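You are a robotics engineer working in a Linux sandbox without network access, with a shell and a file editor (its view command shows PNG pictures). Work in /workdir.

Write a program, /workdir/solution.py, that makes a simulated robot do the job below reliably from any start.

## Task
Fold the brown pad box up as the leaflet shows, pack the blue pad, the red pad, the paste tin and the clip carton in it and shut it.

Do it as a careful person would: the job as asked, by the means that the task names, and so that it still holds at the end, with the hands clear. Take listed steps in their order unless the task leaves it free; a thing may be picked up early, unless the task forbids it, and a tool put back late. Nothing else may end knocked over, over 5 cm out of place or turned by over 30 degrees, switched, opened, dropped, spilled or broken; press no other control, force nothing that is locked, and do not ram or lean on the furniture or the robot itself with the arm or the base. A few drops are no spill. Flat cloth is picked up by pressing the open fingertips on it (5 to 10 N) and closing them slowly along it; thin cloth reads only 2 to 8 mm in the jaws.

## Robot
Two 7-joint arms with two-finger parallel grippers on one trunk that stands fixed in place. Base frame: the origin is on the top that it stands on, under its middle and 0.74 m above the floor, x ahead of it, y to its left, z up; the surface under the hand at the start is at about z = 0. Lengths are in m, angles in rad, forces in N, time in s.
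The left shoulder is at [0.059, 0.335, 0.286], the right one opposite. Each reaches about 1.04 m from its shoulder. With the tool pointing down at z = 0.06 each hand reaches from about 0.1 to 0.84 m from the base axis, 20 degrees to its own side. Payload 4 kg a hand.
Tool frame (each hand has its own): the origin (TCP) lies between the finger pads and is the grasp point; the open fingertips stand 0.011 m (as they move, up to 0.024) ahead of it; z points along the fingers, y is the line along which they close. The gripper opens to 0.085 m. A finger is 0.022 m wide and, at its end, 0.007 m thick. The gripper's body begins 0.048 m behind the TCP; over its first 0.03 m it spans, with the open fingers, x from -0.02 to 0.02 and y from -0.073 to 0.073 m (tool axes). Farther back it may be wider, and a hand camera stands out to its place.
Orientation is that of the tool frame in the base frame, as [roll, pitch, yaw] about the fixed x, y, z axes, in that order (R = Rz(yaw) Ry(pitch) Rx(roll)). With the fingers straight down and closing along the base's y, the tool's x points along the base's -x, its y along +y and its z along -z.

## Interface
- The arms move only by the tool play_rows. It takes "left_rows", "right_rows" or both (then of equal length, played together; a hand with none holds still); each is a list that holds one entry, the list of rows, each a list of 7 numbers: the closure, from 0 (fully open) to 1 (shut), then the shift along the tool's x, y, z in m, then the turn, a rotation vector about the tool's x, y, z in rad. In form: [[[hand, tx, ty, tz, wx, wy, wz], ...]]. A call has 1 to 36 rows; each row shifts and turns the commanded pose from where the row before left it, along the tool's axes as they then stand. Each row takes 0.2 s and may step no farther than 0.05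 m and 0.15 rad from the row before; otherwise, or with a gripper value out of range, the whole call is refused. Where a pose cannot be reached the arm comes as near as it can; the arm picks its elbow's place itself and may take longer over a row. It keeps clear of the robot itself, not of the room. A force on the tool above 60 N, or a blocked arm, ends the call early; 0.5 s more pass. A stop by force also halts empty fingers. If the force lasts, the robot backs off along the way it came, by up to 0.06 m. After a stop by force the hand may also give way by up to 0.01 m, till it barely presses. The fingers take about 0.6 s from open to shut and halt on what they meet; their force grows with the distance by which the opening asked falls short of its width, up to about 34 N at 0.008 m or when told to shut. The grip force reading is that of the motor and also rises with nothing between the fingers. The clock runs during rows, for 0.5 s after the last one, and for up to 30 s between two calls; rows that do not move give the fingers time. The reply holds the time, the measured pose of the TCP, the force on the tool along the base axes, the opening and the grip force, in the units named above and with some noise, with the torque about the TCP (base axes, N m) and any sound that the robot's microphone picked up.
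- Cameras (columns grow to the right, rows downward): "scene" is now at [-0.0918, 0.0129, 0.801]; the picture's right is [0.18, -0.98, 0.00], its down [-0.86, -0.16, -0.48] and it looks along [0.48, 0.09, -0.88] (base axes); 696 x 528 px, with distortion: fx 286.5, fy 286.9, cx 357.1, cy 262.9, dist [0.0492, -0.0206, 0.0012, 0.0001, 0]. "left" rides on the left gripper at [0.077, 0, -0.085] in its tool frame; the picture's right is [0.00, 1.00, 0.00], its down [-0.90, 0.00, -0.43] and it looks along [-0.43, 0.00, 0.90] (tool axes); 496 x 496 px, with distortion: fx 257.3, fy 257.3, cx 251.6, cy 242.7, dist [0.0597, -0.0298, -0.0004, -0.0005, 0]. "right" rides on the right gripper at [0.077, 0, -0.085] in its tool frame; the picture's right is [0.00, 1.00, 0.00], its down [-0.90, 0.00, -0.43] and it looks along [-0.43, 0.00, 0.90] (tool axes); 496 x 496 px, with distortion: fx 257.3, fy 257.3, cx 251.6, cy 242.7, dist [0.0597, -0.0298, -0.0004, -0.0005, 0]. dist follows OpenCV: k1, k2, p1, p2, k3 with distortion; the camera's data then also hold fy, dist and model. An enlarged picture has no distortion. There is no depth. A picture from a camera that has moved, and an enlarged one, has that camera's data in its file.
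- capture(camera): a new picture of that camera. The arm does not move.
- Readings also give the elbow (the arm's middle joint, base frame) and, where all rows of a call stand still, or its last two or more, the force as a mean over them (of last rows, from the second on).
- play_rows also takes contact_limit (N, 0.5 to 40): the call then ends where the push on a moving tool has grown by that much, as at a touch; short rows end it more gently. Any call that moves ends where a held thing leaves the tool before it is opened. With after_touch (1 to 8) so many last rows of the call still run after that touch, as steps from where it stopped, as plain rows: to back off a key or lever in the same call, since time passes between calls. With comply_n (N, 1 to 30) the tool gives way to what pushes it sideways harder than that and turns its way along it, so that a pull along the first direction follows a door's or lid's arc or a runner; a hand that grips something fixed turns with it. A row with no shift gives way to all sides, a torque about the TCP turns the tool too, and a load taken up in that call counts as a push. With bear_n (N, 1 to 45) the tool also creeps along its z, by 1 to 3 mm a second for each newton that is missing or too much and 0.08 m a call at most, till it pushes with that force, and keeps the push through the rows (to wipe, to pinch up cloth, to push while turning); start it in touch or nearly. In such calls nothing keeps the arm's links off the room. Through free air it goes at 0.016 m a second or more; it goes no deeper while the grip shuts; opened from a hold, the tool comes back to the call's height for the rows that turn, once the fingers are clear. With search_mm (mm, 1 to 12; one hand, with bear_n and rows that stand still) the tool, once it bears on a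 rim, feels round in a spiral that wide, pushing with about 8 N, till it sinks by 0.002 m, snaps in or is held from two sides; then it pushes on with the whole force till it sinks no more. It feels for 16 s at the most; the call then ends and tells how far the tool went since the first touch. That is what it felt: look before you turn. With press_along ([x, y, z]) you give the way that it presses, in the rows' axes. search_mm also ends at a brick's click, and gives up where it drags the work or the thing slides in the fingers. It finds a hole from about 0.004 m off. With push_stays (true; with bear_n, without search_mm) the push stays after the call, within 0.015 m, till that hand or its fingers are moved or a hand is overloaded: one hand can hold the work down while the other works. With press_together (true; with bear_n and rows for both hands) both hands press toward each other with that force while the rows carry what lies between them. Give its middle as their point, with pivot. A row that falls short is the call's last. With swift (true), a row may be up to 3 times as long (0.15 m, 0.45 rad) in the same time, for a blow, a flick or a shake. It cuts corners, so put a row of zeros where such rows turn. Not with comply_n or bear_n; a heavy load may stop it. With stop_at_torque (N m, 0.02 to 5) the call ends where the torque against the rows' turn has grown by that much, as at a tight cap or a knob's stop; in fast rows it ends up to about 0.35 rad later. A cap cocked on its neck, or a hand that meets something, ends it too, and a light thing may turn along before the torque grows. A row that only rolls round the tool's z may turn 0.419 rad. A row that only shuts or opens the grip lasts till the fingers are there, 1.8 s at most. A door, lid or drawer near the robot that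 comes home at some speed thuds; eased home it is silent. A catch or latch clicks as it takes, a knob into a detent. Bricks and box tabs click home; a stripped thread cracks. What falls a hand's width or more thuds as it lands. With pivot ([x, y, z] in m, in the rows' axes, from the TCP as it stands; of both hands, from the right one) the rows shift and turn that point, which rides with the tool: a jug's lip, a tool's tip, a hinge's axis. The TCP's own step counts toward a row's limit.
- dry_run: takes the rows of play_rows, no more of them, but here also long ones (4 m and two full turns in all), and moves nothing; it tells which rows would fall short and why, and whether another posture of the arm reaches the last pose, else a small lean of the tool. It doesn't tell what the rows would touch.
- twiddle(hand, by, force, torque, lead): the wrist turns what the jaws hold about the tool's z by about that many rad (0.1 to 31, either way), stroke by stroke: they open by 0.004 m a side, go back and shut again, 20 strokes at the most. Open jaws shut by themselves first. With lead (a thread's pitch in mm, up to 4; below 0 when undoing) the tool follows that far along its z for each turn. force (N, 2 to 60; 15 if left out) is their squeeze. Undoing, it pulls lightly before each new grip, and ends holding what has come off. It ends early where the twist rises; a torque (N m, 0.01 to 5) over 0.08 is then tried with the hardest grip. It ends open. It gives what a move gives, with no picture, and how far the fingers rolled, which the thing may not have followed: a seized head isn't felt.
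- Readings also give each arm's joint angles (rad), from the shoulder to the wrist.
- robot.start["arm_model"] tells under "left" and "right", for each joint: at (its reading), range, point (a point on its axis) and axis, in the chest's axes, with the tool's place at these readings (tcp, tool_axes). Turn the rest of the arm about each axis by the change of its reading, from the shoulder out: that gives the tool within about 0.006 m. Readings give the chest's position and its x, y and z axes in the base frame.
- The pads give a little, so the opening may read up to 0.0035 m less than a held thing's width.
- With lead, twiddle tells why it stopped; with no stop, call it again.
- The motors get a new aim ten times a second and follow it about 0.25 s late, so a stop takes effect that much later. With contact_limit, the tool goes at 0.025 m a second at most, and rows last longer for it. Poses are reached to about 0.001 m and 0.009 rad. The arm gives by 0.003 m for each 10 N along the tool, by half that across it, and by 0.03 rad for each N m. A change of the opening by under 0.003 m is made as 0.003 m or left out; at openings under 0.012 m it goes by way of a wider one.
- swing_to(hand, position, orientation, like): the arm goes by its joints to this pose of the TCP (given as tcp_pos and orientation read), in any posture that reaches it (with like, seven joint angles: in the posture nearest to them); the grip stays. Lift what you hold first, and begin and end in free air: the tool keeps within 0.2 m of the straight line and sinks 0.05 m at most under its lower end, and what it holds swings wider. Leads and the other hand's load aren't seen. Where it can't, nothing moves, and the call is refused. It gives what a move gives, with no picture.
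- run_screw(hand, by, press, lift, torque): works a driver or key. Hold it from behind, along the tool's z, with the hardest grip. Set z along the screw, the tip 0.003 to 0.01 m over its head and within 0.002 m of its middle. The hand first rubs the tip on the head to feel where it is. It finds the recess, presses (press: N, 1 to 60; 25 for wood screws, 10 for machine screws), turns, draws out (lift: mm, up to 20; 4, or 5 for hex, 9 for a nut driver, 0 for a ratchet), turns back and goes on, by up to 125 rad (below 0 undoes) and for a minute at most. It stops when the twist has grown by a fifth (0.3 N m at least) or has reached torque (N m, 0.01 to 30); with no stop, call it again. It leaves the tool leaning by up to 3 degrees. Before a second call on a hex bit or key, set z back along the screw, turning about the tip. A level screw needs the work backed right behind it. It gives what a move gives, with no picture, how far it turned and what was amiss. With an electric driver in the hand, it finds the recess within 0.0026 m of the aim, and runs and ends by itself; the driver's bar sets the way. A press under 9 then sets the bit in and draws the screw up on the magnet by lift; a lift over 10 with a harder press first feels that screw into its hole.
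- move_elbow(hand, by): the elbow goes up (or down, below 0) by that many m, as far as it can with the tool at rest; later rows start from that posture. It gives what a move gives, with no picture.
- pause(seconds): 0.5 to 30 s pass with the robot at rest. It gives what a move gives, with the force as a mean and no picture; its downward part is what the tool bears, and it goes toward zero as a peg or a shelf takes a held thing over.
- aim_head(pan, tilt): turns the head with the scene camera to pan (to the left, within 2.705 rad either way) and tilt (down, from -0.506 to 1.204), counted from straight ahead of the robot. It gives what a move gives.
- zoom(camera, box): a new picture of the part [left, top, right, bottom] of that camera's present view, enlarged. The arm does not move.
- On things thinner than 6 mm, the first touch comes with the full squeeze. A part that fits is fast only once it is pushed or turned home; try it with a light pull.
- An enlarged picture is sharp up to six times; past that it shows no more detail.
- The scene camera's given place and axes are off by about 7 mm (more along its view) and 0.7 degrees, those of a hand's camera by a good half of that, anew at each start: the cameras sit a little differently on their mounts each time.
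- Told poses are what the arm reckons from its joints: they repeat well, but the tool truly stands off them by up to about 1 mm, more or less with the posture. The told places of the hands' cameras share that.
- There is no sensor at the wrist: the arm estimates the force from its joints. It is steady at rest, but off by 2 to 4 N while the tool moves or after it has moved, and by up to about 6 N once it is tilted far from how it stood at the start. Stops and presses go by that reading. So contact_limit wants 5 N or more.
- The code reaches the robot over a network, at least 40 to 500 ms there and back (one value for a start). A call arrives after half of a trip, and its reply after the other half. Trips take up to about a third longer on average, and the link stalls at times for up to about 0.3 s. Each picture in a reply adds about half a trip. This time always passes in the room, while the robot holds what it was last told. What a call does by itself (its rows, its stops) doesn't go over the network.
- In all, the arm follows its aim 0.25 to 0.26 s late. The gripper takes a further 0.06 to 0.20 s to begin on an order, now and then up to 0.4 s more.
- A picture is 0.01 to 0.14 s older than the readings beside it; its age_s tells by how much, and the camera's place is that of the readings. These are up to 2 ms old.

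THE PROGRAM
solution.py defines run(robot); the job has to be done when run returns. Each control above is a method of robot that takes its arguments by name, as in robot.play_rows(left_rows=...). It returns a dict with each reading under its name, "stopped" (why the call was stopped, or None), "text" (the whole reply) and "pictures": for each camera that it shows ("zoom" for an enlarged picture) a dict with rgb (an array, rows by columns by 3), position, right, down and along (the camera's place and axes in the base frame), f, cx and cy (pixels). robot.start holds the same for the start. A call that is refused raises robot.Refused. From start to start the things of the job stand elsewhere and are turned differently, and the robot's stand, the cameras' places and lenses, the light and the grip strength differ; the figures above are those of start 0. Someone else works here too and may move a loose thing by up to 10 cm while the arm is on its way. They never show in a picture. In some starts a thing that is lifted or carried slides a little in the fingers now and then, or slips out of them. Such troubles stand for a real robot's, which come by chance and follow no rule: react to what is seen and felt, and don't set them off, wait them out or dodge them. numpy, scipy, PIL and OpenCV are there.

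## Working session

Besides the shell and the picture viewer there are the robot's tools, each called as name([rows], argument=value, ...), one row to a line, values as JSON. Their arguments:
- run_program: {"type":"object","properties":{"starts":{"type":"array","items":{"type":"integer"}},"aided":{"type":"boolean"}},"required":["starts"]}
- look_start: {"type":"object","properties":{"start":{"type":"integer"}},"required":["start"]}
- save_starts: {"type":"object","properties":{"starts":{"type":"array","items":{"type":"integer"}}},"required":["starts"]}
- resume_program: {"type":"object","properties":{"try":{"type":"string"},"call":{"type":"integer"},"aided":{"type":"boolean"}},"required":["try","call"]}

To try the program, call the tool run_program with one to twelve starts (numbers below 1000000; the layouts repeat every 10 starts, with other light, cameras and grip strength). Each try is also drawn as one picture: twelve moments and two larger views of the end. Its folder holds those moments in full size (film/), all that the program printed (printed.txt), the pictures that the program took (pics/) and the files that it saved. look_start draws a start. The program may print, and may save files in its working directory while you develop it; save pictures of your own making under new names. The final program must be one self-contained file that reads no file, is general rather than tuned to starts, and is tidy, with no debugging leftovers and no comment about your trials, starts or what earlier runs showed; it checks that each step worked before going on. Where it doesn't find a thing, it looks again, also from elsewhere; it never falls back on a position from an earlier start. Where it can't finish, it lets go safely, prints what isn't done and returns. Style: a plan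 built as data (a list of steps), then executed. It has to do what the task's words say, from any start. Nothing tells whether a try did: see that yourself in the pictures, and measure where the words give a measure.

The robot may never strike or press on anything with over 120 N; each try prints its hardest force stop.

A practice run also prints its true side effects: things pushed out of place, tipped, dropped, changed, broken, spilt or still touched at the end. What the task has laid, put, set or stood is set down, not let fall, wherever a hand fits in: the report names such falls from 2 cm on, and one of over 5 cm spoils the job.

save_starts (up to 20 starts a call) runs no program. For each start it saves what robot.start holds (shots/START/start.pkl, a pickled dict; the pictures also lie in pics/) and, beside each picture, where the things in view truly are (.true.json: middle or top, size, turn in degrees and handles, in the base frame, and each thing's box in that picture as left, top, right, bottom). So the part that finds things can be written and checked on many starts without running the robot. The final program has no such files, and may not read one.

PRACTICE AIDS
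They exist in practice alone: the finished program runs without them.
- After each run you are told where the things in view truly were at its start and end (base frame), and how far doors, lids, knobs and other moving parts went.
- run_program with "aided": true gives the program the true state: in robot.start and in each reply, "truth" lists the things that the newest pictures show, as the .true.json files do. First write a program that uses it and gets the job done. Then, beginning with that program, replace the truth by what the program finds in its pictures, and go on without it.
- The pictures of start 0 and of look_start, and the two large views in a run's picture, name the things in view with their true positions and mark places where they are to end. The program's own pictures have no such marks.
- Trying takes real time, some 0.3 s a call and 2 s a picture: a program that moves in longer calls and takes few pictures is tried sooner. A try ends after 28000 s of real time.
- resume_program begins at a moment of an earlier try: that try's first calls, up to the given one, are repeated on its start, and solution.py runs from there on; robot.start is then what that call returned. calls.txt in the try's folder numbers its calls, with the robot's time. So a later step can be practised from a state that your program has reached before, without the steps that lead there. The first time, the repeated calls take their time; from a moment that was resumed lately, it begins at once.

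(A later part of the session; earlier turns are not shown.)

```bash
cd /workdir; sed -n 1,420p src/d_strokes.py
```

```text
# ---------------------------------------------------------------- strokes of the fingers
# Poses are worked out in the box's own frame; a Hand goes through them at the place where the box lies.

ORIGIN = Box((0, 0, 0))
STIFFNESS = np.array([1500.0, 2600.0])  # of the arm at the fingertip, level and upright, N/m
SIDEWAYS = (0, 15, -15, 28, -28, 40, -40)


def grid(vs, us):
    return list(itertools.product(vs, us))


BASE_SPOTS = grid((-0.04, 0, 0.035), (-0.07, -0.035, 0, 0.035, 0.07))
REAR_SPOTS = grid((-0.045, -0.02), (-0.085, -0.06, -0.03, 0, 0.03, 0.06, 0.085))
MIDDLE_SPOTS = grid((-0.02, 0.005, 0.025), (-0.085, -0.055, -0.025, 0.025, 0.055, 0.085))
LID_SPOTS = grid((-0.145, -0.18), (-0.09, -0.06, -0.02, 0.02, 0.06, 0.09))
TUCK_SPOTS = grid((-0.16, -0.175), (-0.08, -0.04, 0, 0.04, 0.08))
FRONT_PARTS = ("front", "rim", "inner")
LID_PARTS = ("back", "lid", "tuck", "left wing", "right wing")


def half_span(axes, way):
    """How far the tip of the shut fingers extends from its middle along a direction."""
    return FINGER_HALF_WIDTH * abs(axes[:, 0] @ way) + FINGER_THICKNESS * abs(axes[:, 1] @ way)


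def stylus(point, axes, *normals):
    """Shut fingers whose tip rests against the planes through a point that have these normals."""
    middle = point + sum(normal * half_span(axes, normal) for normal in normals)
    return Pose(middle - axes[:, 2] * SHUT_REACH, axes, 0.0)


def edge_on(point, axes, toward, normal):
    """Shut fingers that touch a face at a point, with that edge of their tip that lies toward a direction."""
    across = unit(toward - axes[:, 2] * (toward @ axes[:, 2]))
    middle = -across * half_span(axes, across)
    middle = middle + normal * (half_span(axes, normal) - middle @ normal)
    return Pose(point + middle - axes[:, 2] * SHUT_REACH, axes, 0.0)


def free_leans(leans, count=8, cameras=4):
    """(penalty, orientation) for fingers that may lean and face any way."""
    for lean in leans:
        for toward in np.arange(count if lean else 1) * 2 * np.pi / count:
            for camera in np.arange(cameras) * 2 * np.pi / cameras:
                yield (lean / 40) ** 2, leaning(level(toward), lean, level(toward + camera))


def square_leans(out, sideways, outward, cameras=(0, 1, 2, 3)):
    """(penalty, orientation) for fingers that keep one face square to a level direction."""
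    for side, radial, camera in itertools.product(sideways, outward, cameras):
        axes = turn(out, rad(side)) @ leaning(out, radial, turn(UP, camera * np.pi / 2) @ out)
        yield (side / 40) ** 2 + (radial / 20) ** 2, axes


class Hand:
    """One hand at work on the box in a chosen way, with poses and forces in the box's own frame."""

    def __init__(self, job, way):
        self.job, self.rig, self.name = job, job.rig, way.hand
        self.axes, self.place, self.keys = way.option.axes, way.option.place, way.option.keys

    def world(self, poses):
        rotation, shift = self.job.box.frame()
        return [Pose(rotation @ pose.at + shift, rotation @ pose.axes, pose.opening) for pose in poses]

    def move(self, *poses, **options):
        ended = self.rig.move(self.name, *self.world(poses), **options)
        show(self.rig, self.name, sys._getframe(1).f_code.co_name[:4] + str(sys._getframe(1).f_lineno))  #D
        if not ended:
            raise Stuck(f"the {self.name} hand was stopped")

    def shift(self, by, **options):
        self.rig.shift(self.name, self.job.box.way(*by), **options)

    def withdraw(self, by):
        self.rig.shift(self.name, -by * self.rig.aim[self.name].axes[:, 2])

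    def grip(self, opening):
        self.rig.grip(self.name, opening)

    def bear(self, push, idle=None):
        self.rig.bear(self.name, push, idle)

    def force(self):
        return self.rig.force(self.name) @ self.job.box.frame()[0]

    def lag(self):
        return self.rig.lag(self.name) @ self.job.box.frame()[0]

    def opening(self):
        return self.rig.measured(self.name).opening


class Stroke:
    """Something that one hand does to the box while the other holds it."""

    moving = ()                      # the panels that it moves
    stages = ()                      # the folds at each key pose
    result = {}                      # the folds that it leaves
    locks = {}                       # those of them that can no longer give
    spots = BASE_SPOTS               # where the other hand may hold the box down
    meetings = ((slice(None), -1),)  # key poses of the two hands that occur together
    hover = HOVER
    hold = 35                        # the push of the hand that holds, N
    fair = 1.3                       # what it costs where there is plenty of room

    def perform(self, hand, helper):
        place = hand.job.box.place
        self.settle(helper)
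        hand.job.glance(cameras=("scene", hand.name))
        if apart(hand.job.box.place, place) > 0.015:
            raise Stuck("the box has moved")
        self.work(hand, helper)

    def work(self, hand, helper):
        raise NotImplementedError

    def let_go(self, hand):
        """Free the hand that works, after a stroke that went wrong."""

    def done(self, folds):
        return all(folds[name] > angle - 15 for name, angle in self.result.items())

    def rehearsal(self, *hands):
        """The key poses of each hand, side by side as they occur."""
        beats = [(k, theirs) for mine, theirs in self.meetings for k in np.atleast_1d(np.arange(len(hands[0].keys))[mine])]
        return {hand.name: hand.world([hand.keys[k] for k in keys]) for hand, keys in zip(hands, zip(*beats))}

    def settle(self, helper):
        """The other hand takes hold."""
        spot = helper.keys[1]
        helper.move(*[spot._replace(at=spot.at + UP * height) for height in (0.012, 0.002)])
        helper.bear(self.hold)

    def choices(self):
        """(penalty, orientation, place) for each way of doing it."""
        raise NotImplementedError

    def keys(self, axes, place):
        """The poses that stand for the whole stroke."""
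        raise NotImplementedError

    def twist(self, place, spots):
        """A penalty for each spot, by how readily the box would turn when held there."""
        return norm(spots, axis=1) * 3

    def helper(self, box):
        return Hold(self.spots, self.swept(box))

    def swept(self, box):
        return np.vstack([box.folded(stage).standing() for stage in ({}, *self.stages)])

    def obstacles(self, box):
        return [(box.standing(), 0)] + [(box.folded(stage).standing(self.moving), FINGERTIPS) for stage in self.stages]

    def menus(self, box):
        """The options of each hand that takes part, in the box's own frame."""
        box = box.moved(ORIGIN.place)
        helper, own = self.helper(box), self.menu(box)
        return [own] if helper is None else [own, own if helper is self else helper.menu(box)]

    def menu(self, box):
        options = []
        for penalty, axes, place in self.choices():
            keys = self.keys(axes, place)
            options.append(Option(penalty, [hovering(keys[0], self.hover)] + keys, axes, place))
        return make_menu(options, self.obstacles(box))


class Hold(Stroke):
    """Shut fingers that press the box on the bench."""

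    def __init__(self, spots, around):
        self.spots, self.around = spots, around

    def choices(self):
        return [(penalty, axes, spot) for penalty, axes in free_leans((0, 15, 28, 40)) for spot in self.spots]

    def keys(self, axes, place):
        return [stylus(np.array([*place, CARD]), axes, UP)]

    def obstacles(self, box):
        return [(box.standing(), 0), (self.around, 0)]


class Crease(Stroke):
    """Take a flat flap up by its edge and fold it past upright, so that it keeps a set."""

    outside, hold = 0.009, 40

    def __init__(self, flap, places, over, rest, spots=BASE_SPOTS, carried=(), press=0, edge=13):
        self.flap, self.places, self.over, self.spots, self.press, self.edge = flap, places, over, spots, press, edge
        self.moving = (flap, *carried)
        self.hinge, self.out = (np.array([*pair, 0.0]) for pair in PANELS[flap][1:3])
        self.length = max((ORIGIN.spread(name, PANELS[name].outline) - self.hinge) @ self.out
                          for name in self.moving[:1 + (flap == "rim")][-1:]).max()
        self.stages = [{}, {flap: 60}, {flap: over}]
        self.result = {flap: rest}

    def choices(self):
        return [(penalty + 0.3 * (camera % 2), axes, place) for camera in range(4) for place in self.places
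                for penalty, axes in square_leans(self.out, SIDEWAYS, (0, -10), [camera])]

    def twist(self, place, spots):
        return (((spots - self.hinge[:2]) @ np.cross(UP, self.out)[:2] - place) / 0.055) ** 2

    def tip(self, axes, place, s, z):
        """The tip s out from the hinge and z over the bench."""
        return stylus(self.hinge + np.cross(UP, self.out) * place + self.out * s + UP * z, axes, self.out, UP)

    @staticmethod
    def under(radius, degrees):
        """(s, z) of a point on the flap's outer face."""
        c, s = np.cos(rad(degrees)), np.sin(rad(degrees))
        return radius * c + CARD / 2 * s, CARD / 2 + radius * s - CARD / 2 * c

    def lifting(self, push, degrees):
        """Where to send the tip so that it pushes along the flap and carries its edge by friction."""
        c, s = np.cos(rad(degrees)), np.sin(rad(degrees))
        along = push * np.interp(degrees, (35, 60), (1, 0.6))
        across = 0.35 * self.edge * np.interp(degrees, (0, 12, 35, 60), (0.2, 1, 1, 0.7))
        return self.under(self.length, degrees) + (along * np.array([-c, -s]) + across * np.array([-s, c])) / STIFFNESS

    def tipping(self):
        angles = np.linspace(80, self.over, 9)
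        return [self.under(self.length * np.interp(a, (110, 140), (0.6, 0.9)), a) for a in angles]

    def keys(self, axes, place):
        spots = [(self.length + self.outside, 0), self.under(0.7 * self.length, 60), self.tipping()[-1]]
        return [self.tip(axes, place, *spot) for spot in spots]

    def follow(self, hand, spots, beyond):
        hand.move(*[self.tip(hand.axes, hand.place, s + beyond, z) for s, z in spots])

    def lift(self, hand, push):
        """Carry the edge up by friction. Tells how far beyond its expected place the edge lies, or None if it slipped."""
        outside, pushing = self.length + self.outside, self.length - push / STIFFNESS[0]
        self.follow(hand, [(outside, 0.014), (outside, 0.003), (outside - 0.002, -0.003), (self.length, -0.003),
                           (pushing, -0.003), (pushing, -0.003)], 0)
        beyond = hand.lag() @ self.out - push / STIFFNESS[0]
        for angles in ((2, 2), (3, 3), (9, 15), (21, 27, 33)):
            self.follow(hand, [self.lifting(push, a) for a in angles], beyond)
            felt = hand.force() @ (self.out * np.cos(rad(angles[-1])) + UP * np.sin(rad(angles[-1])))
            if felt < 0.3 * push:
                return None
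            s, z = self.lifting(push, angles[-1]) + [beyond + hand.lag() @ self.out, hand.lag()[2]]
            beyond -= np.clip((push - felt) / 1800, -0.002, 0.004)
        self.follow(hand, [self.lifting(push, a) for a in (40, 47, 54, 60)], beyond)
        return float(np.clip(s - np.sqrt(max(self.length ** 2 - z ** 2, 0)), -0.003, 0.003))

    def loosen(self, hand):
        for push in self.edge * np.array([1, 1.25, 1.5]):
            beyond = self.lift(hand, push)
            if beyond is not None:
                return beyond
            hand.shift(UP * 0.006)
        raise Stuck(f"the {self.flap} slipped off the fingertip")

    def work(self, hand, helper):
        beyond = self.loosen(hand) if hand.job.box.folds[self.flap] < 15 else 0.0
        print('   beyond', beyond)  #D
        # The flap stays a little raised, so the tip can now come under it.
        self.follow(hand, [(self.length + 0.005, z) for z in (self.lifting(self.edge, 60)[1], 0.003)], beyond)
        idle = hand.force()[2]
        depth = self.length * np.sin(rad(22)) - 0.004
        scoop = [np.subtract(self.under(self.length - 0.003, a), (0, depth)) for a in range(22, 60, 7)]
        self.follow(hand, scoop + self.tipping(), beyond)
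        if self.press:
            hand.bear(self.press, idle)
        self.follow(hand, self.tipping()[::-2] + [(0.03, 0.7 * self.length)], beyond)


class Ear(Stroke):
    """Sweep an ear round its hinge, well past square."""

    back, hold = -58, 28

    def __init__(self, ear, over):
        self.ear, self.over, self.panel = ear, over, PANELS[ear]
        self.length = np.ptp(self.panel.outline, axis=0)[0]
        self.moving = (ear,)
        self.stages = [{}, {ear: 10}, {ear: 80}, {ear: over}]
        self.result = {ear: 0.6 * (over - 27)}

    def turned(self, degrees):
        return ORIGIN.folded({self.panel.parent: 88, self.ear: degrees})

    def choices(self):
        """Fingers that lean over the ear would press it down on the bench."""
        normals = np.array([self.turned(degrees).way(0, 0, -1, self.ear) for degrees in (0, 35, 80, 115)])
        leans = [(max((normals @ axes[:, 2]).max(), 0), penalty, axes) for penalty, axes in free_leans((0, 10, 22, 34))]
        return [(penalty + 5 * over, axes, None) for over, penalty, axes in leans if over < 0.19]

    def against(self, axes, degrees, off=0.0):
        """The tip low on the ear and far from its hinge, where the push does not bend the side over."""
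        box, (v, u) = self.turned(degrees), self.panel.hinge
        radius = np.interp(degrees, (60, 110), (self.length - 0.01, 0.036))
        spot = box.at(v + radius * np.sign(v), 0.127 * np.sign(u), 0, self.ear)
        normal, down = box.way(0, 0, -1, self.ear), axes[:, 2]
        return stylus(spot + normal * (0.03 * max(normal @ down, 0) / -down[2] + off), axes, normal, UP)

    def keys(self, axes, place):
        return [self.against(axes, self.back, 0.004)] + [self.against(axes, a) for a in (10, 80, self.over)]

    def work(self, hand, helper):
        hand.move(hand.keys[1])
        hand.move(*[self.against(hand.axes, a) for a in np.linspace(-45, self.over, 15)], contact_limit=20)
        hand.move(*[self.against(hand.axes, a) for a in np.linspace(self.over, 75, 5)[1:]], self.against(hand.axes, 70, 0.004))


class Raise(Stroke):
    """Pinch a standing flap and draw the wall that carries it up by it."""

    over, opening, aside = 100, 0.045, 0.0

    def __init__(self):
        self.stages = [self.folds(a) for a in (0, self.over / 2, self.over)]

    def keys(self, axes, place):
        return [self.closing(axes, place, 1)] + [self.pinching(axes, place, a) for a in (self.over / 2, self.over)]

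    def closing(self, axes, place, share):
        """The jaws astride the flap, which at first may lean aside."""
        pose = self.pinching(axes, place, 0, share * self.opening)
        return pose._replace(at=pose.at + AHEAD * share * self.aside)

    def pinching(self, axes, place, angle, opening=0.0):
        start, now = (ORIGIN.folded(self.folds(a)) for a in (0, angle))
        axes = now.frame(self.carrier)[0] @ start.frame(self.carrier)[0].T @ axes
        return Pose(now.at(*self.spot(place), self.carrier) - axes[:, 2] * SHUT_REACH, axes, opening)

    def work(self, hand, helper):
        hand.move(hand.keys[1], step=0.025)
        hand.move(*[self.closing(hand.axes, hand.place, share) for share in (0.75, 0.5, 0.3, 0.1, 0, 0, 0)])
        hand.move(*[self.pinching(hand.axes, hand.place, a) for a in np.linspace(0, self.over, 13)])
        hand.move(*[self.pinching(hand.axes, hand.place, a) for a in np.linspace(0.9, 0.6, 4) * self.over])
        self.let_go(hand)

    def let_go(self, hand):
        hand.grip(0.04)
        hand.withdraw(0.04)


class RaiseFront(Raise):
    moving, spots, carrier, opening, aside = FRONT_PARTS, MIDDLE_SPOTS, "inner", 0.056, 0.015
    result = {"front": 45, "rim": 50}

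    def choices(self):
        return [(penalty, axes, place) for place in (0, 0.03, -0.03, 0.06, -0.06)
                for penalty, axes in square_leans(AHEAD, SIDEWAYS[:5], (0,), (1, 3))]

    def twist(self, place, spots):
        return ((spots[:, 1] - place) / 0.12) ** 2 + (0.064 - spots[:, 0]) * 8

    def folds(self, angle):
        return {"front": angle, "rim": 90 - 0.85 * angle}

    def spot(self, place):
        return 0.137, place, CARD / 2


class RaiseBack(Raise):
    moving, carrier, fair, over = LID_PARTS, "lid", 2.0, 76
    result = {"back": 25, "lid": 0}

    def choices(self):
        return [((lean + 28) ** 2 / 900 + (8 - tilt) / 20, turn(AHEAD, rad(tilt * side)) @ axes, side)
                for side in (1, -1) for tilt in (8, 0) for lean in (-55, -45, -35, -25, -15, -5)
                for _, axes in square_leans(LEFT, (lean,), (0,), (1, 3))]

    def twist(self, place, spots):
        return ((spots[:, 1] - 0.05 * place) / 0.12) ** 2 + (spots[:, 0] + 0.064) * 8

    def folds(self, angle):
        return {"back": angle, "lid": -0.2 * angle}

    def spot(self, place):
        return -0.175, place * 0.1123, 0.019


class Pinch(Stroke):
    """One finger holds the front wall up while the other brings the inner wall down and its tabs home."""

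    moving, spots = FRONT_PARTS, REAR_SPOTS
    hold = 38
    result = locks = {**dict.fromkeys(("front", "left side", "right side", "left front ear", "right front ear"), 89.5),
                      "rim": 81, "inner": 98}
    stages = [{}, {"front": 90}, {"front": 90, "rim": 100}, result]
    # (v, z) of the outer fingertip, outward lean, opening
    path = [(0.118, 0.022, 36, 0.085), (0.085, 0.03, 36, 0.085), (0.064, 0.037, 36, 0.085), (0.064, 0.037, 36, 0.043),
            (0.064, 0.034, 22, 0.038), (0.064, 0.028, 7, 0.033), (0.064, 0.018, 0, 0.029), (0.0645, 0.0045, 0, 0.029)]

    def choices(self):
        return [(penalty + abs(place), axes, place) for place in (0, 0.03, -0.03)
                for penalty, axes in square_leans(AHEAD, SIDEWAYS[:5], (0,), (1, 3))]

    def twist(self, place, spots):
        return ((spots[:, 1] - place) / (0.06 - spots[:, 0])) ** 2

    @staticmethod
    def astride(axes, place, v, z, lean, opening):
        axes = turn(LEFT, rad(lean)) @ axes
        front = axes[:, 1] * np.sign(axes[0, 1])
        tip = np.array([v, place, z + FINGER_HALF_WIDTH * abs(axes[2, 0])])
        return Pose(tip - front * opening / 2 - axes[:, 2] * reach(opening), axes, opening)

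    def keys(self, axes, place):
        return [self.astride(axes, place, *self.path[k]) for k in (0, 2, 5, 7)]

    def work(self, hand, helper):
        def astride(*spot):
            return self.astride(hand.axes, hand.place, *spot)

        hand.move(hand.keys[1])
        for a, b in zip(self.path, self.path[1:]):
            hand.move(*[astride(*spot) for spot in np.linspace(a, b, 7)[1:]])
        hand.move(*[astride(0.0655, 0.005, 0, opening) for opening in (0.026, 0.023, 0.02)])
        # The tabs rub hard on the base, so the arm helps the jaws by pulling away from the hand that holds.
        home = astride(0.0655, 0.005, 0, 0.01)._replace(opening=0)
```

```bash
cd /workdir; sed -n 421,806p src/d_strokes.py
```

```text
        away = unit([0.06 - helper.place[0], hand.place - helper.place[1], 0])
        for pull in (0, 0.008, 0.016, 0.023, 0.029, 0.035):
            hand.move(*[home._replace(at=home.at + away * pull)] * 3, step=0.005)
            if hand.opening() < 0.012 or hand.force() @ away < -36:
                break
        hand.move(home, step=0.005)
        hand.grip(0.035 if hand.opening() < 0.012 else FULL_OPENING)

    def let_go(self, hand):
        hand.grip(FULL_OPENING)

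    def done(self, folds):
        return folds["front"] > 80 and folds["rim"] + folds["inner"] > 160


class Close(Stroke):
    """Shut fingers push the lid up and over from behind, back the rear wall, and at last press the lid home."""

    moving, hover = LID_PARTS, 0.17
    ajar, start = 62, 20
    stages = [{}, {"back": 90}, {"back": 90, "lid": ajar}, {"back": 90, "lid": 80}, {"back": 90, "lid": 90}]
    result = {"back": 88, "lid": 92, "tuck": 87}
    meetings = ((slice(0, 4), 1), (3, 2), (4, 2), (4, 3), (5, 3))

    def choices(self):
        return [(penalty + 4 * abs(place), axes, place) for place in (0, 0.025, -0.025)
                for penalty, axes in square_leans(-AHEAD, SIDEWAYS[:5], (0, 10), (0, 2))]

    def helper(self, box):
        return Tuck()

    def twist(self, place, spots):
        return 20 * np.abs(spots - place)

    def done(self, folds):
        return folds["back"] > 80 and folds["lid"] > 85 and min(folds["left wing"], folds["right wing"]) > 60

    @staticmethod
    def behind(axes, place, angle, off=0.0):
        """The tip behind the lid, which stands at that angle from flat."""
        box = ORIGIN.folded({"back": min(angle, 90), "lid": max(angle - 90, 0)})
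        if angle < 90:
            return stylus(box.at(-0.2255, place, 0, "lid") - UP * 0.014 - AHEAD * off, axes, -AHEAD, UP)
        spot = box.at(np.interp(angle, (90, 110, 150), (-0.21, -0.205, -0.165)), place, -off, "lid")
        return edge_on(spot, axes, AHEAD, box.way(0, 0, -1, "lid"))

    @staticmethod
    def backing(axes, place, z, off=0.0):
        return stylus(np.array([-0.0655 - off, place, z]), axes, -AHEAD, UP)

    @staticmethod
    def pressing(axes, place, z):
        return stylus(np.array([-0.01, place, z]), axes, UP)

    def keys(self, axes, place):
        return ([self.behind(axes, place, *a) for a in ((self.start, 0.015), (90,), (90 + self.ajar,))]
                + [self.backing(axes, place, 0.028), self.pressing(axes, place, 0.056)])

    def settle(self, helper):
        near = Tuck.stopping(helper.axes, helper.place, 0.01)
        helper.move(hovering(near), near, helper.keys[1])

    def work(self, hand, helper):
        rear, front = (hand.axes, hand.place), (helper.axes, helper.place)
        hand.move(hand.keys[1], *[self.behind(*rear, a) for a in np.linspace(self.start, 120, 16)])
        out = Tuck.stopping(*front, 0.06)
        helper.move(out)
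        hand.move(*[self.behind(*rear, a) for a in np.linspace(120, 90 + self.ajar, 10)])
        hand.job.glance([{"back": 90, "lid": self.ajar}])
        tuck = hand.job.box.folds["tuck"]
        over = Tuck.on_tuck(*front, self.ajar, tuck, 0.012)
        helper.move(out._replace(at=np.append(out.at[:2], over.at[2])), over,
                    Tuck.on_tuck(*front, self.ajar + 2, tuck + 10), step=0.015)
        hand.move(self.behind(*rear, 90 + self.ajar, 0.008), self.backing(*rear, 0.08, 0.015),
                  self.backing(*rear, 0.028, 0.015), step=0.02)
        hand.move(self.backing(*rear, 0.028, -0.003), step=0.005)
        for spot in Tuck.path:
            helper.move(Tuck.on_tuck(*front, *spot), step=0.004)
        helper.shift(AHEAD * 0.001)
        hand.move(self.backing(*rear, 0.028, 0.006), self.backing(*rear, 0.075, 0.006),
                  self.pressing(*rear, 0.075), self.pressing(*rear, 0.056))
        helper.shift((0.03, 0, 0.005))
        hand.move(self.pressing(*rear, 0.043), step=0.002)
        hand.move(self.pressing(*rear, 0.055), step=0.003)


class Tuck(Stroke):
    """Shut fingers keep the tray from sliding, then fold the tuck in behind the front wall."""

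    moving = LID_PARTS + FRONT_PARTS
    stages = [{}, {"back": 90, "lid": Close.ajar}, {"back": 90, "lid": 80}]
    # (lid, tuck, how far the tip is sent into the card)
    path = [(64, 70, -0.002), (65, 85, -0.004), (66, 100, -0.006), (70, 102, -0.007), (74, 102, -0.007), (78, 100, -0.007)]

    def choices(self):
        return [(penalty / 4 + 4 * abs(place), axes, place) for place in (0, 0.025, -0.025)
                for penalty, axes in square_leans(AHEAD, SIDEWAYS[:3], (30,), (1, 3))]

    @staticmethod
    def stopping(axes, place, off=0.0):
        return edge_on(np.array([0.0655 + off, place, 0.025]), axes, -AHEAD, AHEAD)

    @staticmethod
    def on_tuck(axes, place, lid, tuck, off=0.0):
        box = ORIGIN.folded({"back": 90, "lid": lid, "tuck": tuck})
        return edge_on(box.at(-0.2425, place, -off, "tuck"), axes, -AHEAD, box.way(0, 0, -1, "tuck"))

    def keys(self, axes, place):
        return [self.stopping(axes, place), self.on_tuck(axes, place, Close.ajar, 45), self.on_tuck(axes, place, 78, 100)]



# ---------------------------------------------------------------- sliding the box and carrying things

def detour(start, via, goal, room, scale, count):
    """A short path of even steps, near a first guess, along which room(points) stays above zero as far as it can."""
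    random = np.random.default_rng(0)
    blend = np.maximum(1 - np.abs(np.linspace(0, 4, 25)[:, None] - np.arange(5)), 0)
    corners = np.array([start, (start + via) / 2, via, (via + goal) / 2, goal])
    for scatter in np.geomspace(0.07, 0.004, 40):
        trials = corners + blend[::6, 1:4] @ random.normal(0, scatter, (50, 3, len(start))) / scale
        trials[0] = corners
        paths = blend @ trials
        steps = norm(np.diff(paths, axis=1) * scale, axis=-1)
        costs = np.sqrt(24 * (steps ** 2).sum(1)) + 20 * (np.maximum(-room(paths)[:, 1:], 0) * (0.02 + steps) * 12).sum(1)
        corners = trials[costs.argmin()]
    along = np.append(0, np.cumsum(steps[costs.argmin()]))
    even = np.linspace(0, along[-1], count + 1)
    return np.column_stack([np.interp(even, along, column) for column in paths[costs.argmin()].T]), costs.min()


def scattered(points, places):
    """Points of the box, for many places of it."""
    return points @ np.swapaxes(about(UP, places[..., 2]), -1, -2) + places[..., None, :] * [1, 1, 0]


class Slide(Stroke):
    """Both hands press on the flat blank and take it through some places."""

    hold, tolerance = 10, 0.025
    spots = (grid((0.135, 0.085, 0.0, -0.085, -0.14, -0.2), (-0.09, 0, 0.09))
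             + grid((0.085, 0, -0.085), (-0.138, 0.138)) + grid((-0.24,), (-0.07, 0, 0.07)))

    def __init__(self, box, places):
        self.steps = [Box([*box.local(Box(place).at(0, 0))[:2], place[2] - box.place[2]]) for place in places]
        self.meetings = [(k, k) for k in range(len(places) + 1)]

    def choices(self):
        return [(penalty, axes, spot) for penalty, axes in free_leans((0, 25), 6) for spot in self.spots]

    def keys(self, axes, place):
        return [stylus(step.at(*place, CARD), axes, UP) for step in self.steps]

    def twist(self, place, spots):
        return (0.22 / np.maximum(norm(spots - place, axis=1), 0.01)) ** 3

    def helper(self, box):
        return self

    def perform(self, hand, helper):
        rig, paths = hand.rig, {}
        for one in (hand, helper):
            self.settle(one)
            depth = rig.aim[one.name].at[2] - one.keys[1].at[2]
            paths[one.name] = [pose._replace(at=pose.at + UP * depth) for pose in one.world(one.keys[1:])]
        count = int(max(norm(b.at - a.at) for path in paths.values() for a, b in zip(path, path[1:])) / 0.012) + 1
        rig.play({name: [a._replace(at=at) for a, b in zip(path, path[1:]) for at in np.linspace(a.at, b.at, count + 1)[1:]]
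                  for name, path in paths.items()})
        for one in (hand, helper): show(rig, one.name, 'drag')  #D


class Tow(Slide):
    """One hand pinches a side that stands, and takes the box through some places."""

    tolerance = 0.008

    def __init__(self, box, places):
        super().__init__(box, places)
        self.sides = [side for side, name in ((1, "left side"), (-1, "right side")) if box.folds[name] > 60]

    def choices(self):
        return [(penalty, axes, (v, side * 0.119, 0.03)) for side in self.sides for v in (0, 0.03, -0.03)
                for penalty, axes in square_leans(LEFT, SIDEWAYS, (0,), (1, 3))]

    def keys(self, axes, place):
        turned = [step.frame()[0] @ axes for step in self.steps]
        return [Pose(step.at(*place) - axes[:, 2] * SHUT_REACH, axes, 0.03) for step, axes in zip(self.steps, turned)]

    def obstacles(self, box):
        return [(box.standing(), FINGERTIPS)] * 2

    def helper(self, box):
        return None

    def perform(self, hand):
        hand.move(hand.keys[1])
        hand.grip(0)
        hand.move(*[key._replace(opening=0) for key in hand.keys[1:]], step=0.015)
        self.let_go(hand)

    def let_go(self, hand):
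        hand.grip(0.03)


TRAY = np.array([[-0.066, -0.1135], [0.053, 0.1135]])  # (v, u) of the floor on which the lid's flaps do not come down


def footprint(name, thing):
    """Points on and in the outline of a thing's underside."""
    outline = OUTLINES[name]
    flat = fill(outline.points[outline.vertices], 0.006)
    flat = flat[outside_by(outline, flat) < 1e-4]
    return flat @ turn(UP, thing.heading)[:, :2].T + thing.at


def in_box(box, thing):
    return Thing(box.local(thing.at), thing.heading - box.place[2])


def on_bench(box, thing):
    return Thing(box.at(*thing.at), thing.heading + box.place[2])


class Pack:
    """Take a thing from above and set it down in the tray, with its length across the tray."""

    fair, result = 2.0, {}

    def __init__(self, name, width, lengthwise, spot):
        self.name, self.width, self.lengthwise = name, width, lengthwise
        self.usual = self.spot = np.array(spot)
        self.cameras = (np.pi / 2, -np.pi / 2) if lengthwise else (0, np.pi)
        self.round = OUTLINES[name] is DISC

    def swept(self, box):
        return box.standing()

    def menus(self, box):
        return None

    @staticmethod
    def room(points, packed):
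        """How far sets of points keep inside the tray's floor and from the things on it, all in the box's own frame."""
        gaps = [(points[..., :2] - TRAY[0]).min(-1), (TRAY[1] - points[..., :2]).min(-1)]
        gaps += [outside_by(OUTLINES[name], (points - thing.at) @ turn(UP, thing.heading)) for name, thing in packed.items()]
        return np.min(gaps, (0, -1))

    def done(self, thing, packed):
        return self.room(footprint(self.name, thing), packed) > -0.002

    def choose_spot(self, packed):
        """Of the spots with room for the thing and the fingers, take the one nearest to the usual."""
        closing, across = (LEFT, AHEAD) if self.lengthwise else (AHEAD, LEFT)
        fingers = [s * (self.width / 2 + 0.011) * closing + t * FINGER_HALF_WIDTH * across for s, t in grid((1, -1), (-1, 0, 1))]
        shape = np.vstack([footprint(self.name, Thing(np.zeros(3), np.pi / 2)), fingers])
        spots = self.usual + np.array(grid(np.arange(-24, 25) * 0.003, np.arange(-48, 49) * 0.003))
        knuckles = np.column_stack([spots[:, 0], np.abs(spots[:, 1])]) + (self.width / 2 + 0.03) * closing[:2]
        spots = spots[(knuckles < TRAY[1]).all(1)]
        room = self.room(spots[:, None] @ np.eye(2, 3) + shape, packed)
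        if room.max() < 0.001:
            raise Failed("there is no room for it in the tray")
        self.spot = spots[np.argmin(norm(spots - self.usual, axis=1) + 40 * np.maximum(0.004 - room, 0))]

    def holding(self, arm, at, camera, opening, most=3):
        """The grip on the thing when its underside is at a point; near the shoulder the wrist has to lean away."""
        away = (at - arm.shoulder) * [1, 1, 0]
        axes = leaning(unit(away), np.clip((0.27 - norm(away)) * 170, 0, most), level(camera))
        return Pose(at - axes[:, 2] * (reach(self.width) + 0.002), axes, opening)

    def taking(self, arm, thing, camera):
        return self.holding(arm, thing.at, camera, min(self.width + 0.018, FULL_OPENING))

    def paths(self, arms, hand, bench, thing, box):
        """Ways for the thing's underside, on either side of the mast: low, but over the wall of the tray."""
        lid = box.standing(set(PANELS) - set(LID_PARTS))
        lid = lid[lid[:, 2] > 0.042][::2] * [1, 1, 0]
        keep_off = [(np.array(spot), distance) for spot, distance in (
            ((0.02, 0, 0), 0.135), ((-0.05, 0, 0), 0.135), (arms[hand].column[0], 0.21), (arms[OTHER[hand]].column[0], 0.16))]

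        def room(points):
            points = points @ np.eye(2, 3)
            return np.min([norm(points - spot, axis=-1) - distance for spot, distance in keep_off]
                          + [bench.support(points) - 0.05, bench.apart(points) - 0.06,
                             gap(points[..., None, :], 0.0, lid, 0.07)], 0)

        start, goal = thing.at[:2], box.at(*self.spot)[:2]
        vias = [(start + goal) / 2]
        if to_segment(np.zeros(2), start, goal) < 0.16:
            vias = [side * 0.17 * unit(goal - start)[::-1] * [1, -1] for side in (1, -1)]
        for via in vias:
            points = detour(start, via, goal, room, 1.0, 12)[0] @ np.eye(2, 3)
            outside = (np.abs(box.local(points)[:, :2]) - [0.066, 0.121]).max(1)
            points[:, 2] = np.where(outside < 0.11, 0.052, 0.04)
            if gap(points * [1, 1, 0], 0.0, lid, 0.05) > 0 and bench.support(points).min() > 0.01:
                yield points

    def menu(self, arms, hand, bench, things, box):
        thing = things[self.name]
        neighbours = np.vstack([footprint(name, other) for name, other in things.items() if name != self.name]) * [1, 1, 0]
        picks = np.arange(8) * np.pi / 4 if self.round else np.add(self.cameras, thing.heading)
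        arm, options = arms[hand], []
        for points in self.paths(arms, hand, bench, thing, box):
            along = np.linspace(0, 1, len(points))
            for pick, put, extra, timing in itertools.product(picks, self.cameras, (0, -1, 1), (1, 0.5, 2)):
                spin = wrap(box.place[2] + np.pi / 2 + put - pick) + 2 * np.pi * extra
                if abs(spin) < 4.5:
                    take = self.taking(arm, thing, pick)
                    fingers = hand_spheres(take.opening)[0][:2] @ take.axes.T + take.at
                    crowding = 150 * max(0.014 - gap(fingers * [1, 1, 0], 0, neighbours, 0), 0)
                    carried = [self.holding(arm, point, pick + spin * f ** timing, self.width, 3 + 40 * f * (1 - f))
                               for point, f in zip(points, along)]
                    leave = self.holding(arm, box.at(*self.spot, CARD), pick + spin, self.width)
                    options.append(Option(crowding + 0.15 * abs(spin) + 0.2 * abs(np.log(timing)),
                                          [hovering(take, 0.12), take, *carried, leave], None, pick - thing.heading))
        return options and make_menu(options, [(box.standing(), FINGERTIPS)] * len(options[0].keys))._replace(first=8)

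    def camera(self, hand, thing):
        """The heading of the hand's camera for a grip on the thing, next to the one that it has."""
        now = np.arctan2(*hand.rig.aim[hand.name].axes[1::-1, 0])
        return now if self.round else now + wrap(2 * (thing.heading + self.cameras[0] - now)) / 2

    def take(self, hand, thing):
        """Feel for the surface beside the thing, centre the fingers on it and grip it."""
        rig, name, arm = hand.rig, hand.name, hand.rig.arms[hand.name]
        above = self.taking(arm, thing._replace(at=np.append(thing.at[:2], 0.036)), self.camera(hand, thing))
        rig.move(name, hovering(above, 0.08), above, step=0.02)
        rig.shift(name, -UP * 0.05, step=0.003, contact_limit=8)
        floor = rig.measured(name).at[2] - reach(above.opening)
        print('   floor %.4f' % floor, end=' '); show(rig, name, 'touch')  #D
        floor = float(np.clip(floor, 0, None))
        if floor > 0.024:
            raise Stuck("the fingers met something on the way down")
        rig.shift(name, UP * 0.004)
        thing = hand.job.sighting(self.name, [hand.job.eyes.view(name)], np.append(thing.at[:2], floor), 0.02)
        if thing is None:
            raise Stuck(f"the {self.name} is not between the fingers")
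        rig.move(name, self.taking(arm, thing, self.camera(hand, thing)), step=0.004)
        hand.grip(0)
        show(rig, name, 'grip')  #D
        if abs(hand.opening() - self.width) > 0.012:
            raise Stuck(f"the fingers did not get hold of the {self.name}")

    def carry(self, hand, *poses, **options):
        """Tells whether the hand went all the way; the thing is looked for under the hand if it has slipped out."""
        rig = hand.rig
        ended = rig.move(hand.name, *[pose._replace(opening=0) for pose in poses], carrying=True, **options)
        hand.job.things[self.name] = self.underside(hand)
        if hand.opening() < self.width - 0.012 or "held thing" in (rig.reading["stopped"] or ""):
            raise Stuck(f"the {self.name} slipped out of the fingers")
        return ended

    def underside(self, hand):
        """Where the thing is if it sits in the middle of the grip."""
        pose = hand.rig.measured(hand.name)
        return Thing(pose.at + pose.axes[:, 2] * (reach(self.width) + 0.002), np.arctan2(*pose.axes[1::-1, 0]) - self.cameras[0])

    def put(self, hand, limit):
        """See how the thing sits in the fingers, and lower it till it rests on its spot."""
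        job, leave = hand.job, hand.keys[-1]
        job.glance(cameras=("scene", hand.name))
        meant = self.underside(hand)
        seen = job.sighting(self.name, job.views[-1:], meant.at, 0.025) or meant
        askew = 0 if self.round else np.clip(wrap(2 * (seen.heading - meant.heading)) / 2, -0.1, 0.1)
        camera = np.arctan2(*leave.axes[1::-1, 0])
        camera += wrap(2 * (job.box.place[2] + np.pi / 2 + self.cameras[0] - camera)) / 2 - askew
        print('   in hand', (seen.at - meant.at) @ hand.rig.aim[hand.name].axes * 1e3, '%.1f' % np.rad2deg(askew))  #D
        above, below = (self.holding(hand.rig.arms[hand.name], job.box.at(*self.spot, z) + meant.at - seen.at, camera, 0) for z in (0.052, -0.001))
        self.carry(hand, above, step=0.01)
        self.carry(hand, below, step=0.003, contact_limit=limit)
        show(hand.rig, hand.name, 'down %.4f' % self.underside(hand).at[2])  #D
        if self.underside(hand).at[2] < CARD + 0.013:
            return True
        self.carry(hand, above, step=0.01)
        return False

    def perform(self, hand, thing):
        self.take(hand, thing)
        if not (self.carry(hand, *hand.keys[2:-1], step=0.02) and any(self.put(hand, limit) for limit in (8, 11, 14))):
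            raise Stuck(f"the {self.name} met something on its way")
        hand.grip(self.width + 0.008)

    def let_go(self, hand):
        """Set down whatever is still between the fingers."""
        if hand.rig.aim[hand.name].opening == 0 and hand.opening() > 0.012:
            hand.rig.shift(hand.name, -UP * max(self.underside(hand).at[2], 0.002), step=0.003, contact_limit=8, carrying=True)
            hand.grip(min(hand.opening() + 0.008, FULL_OPENING))
```

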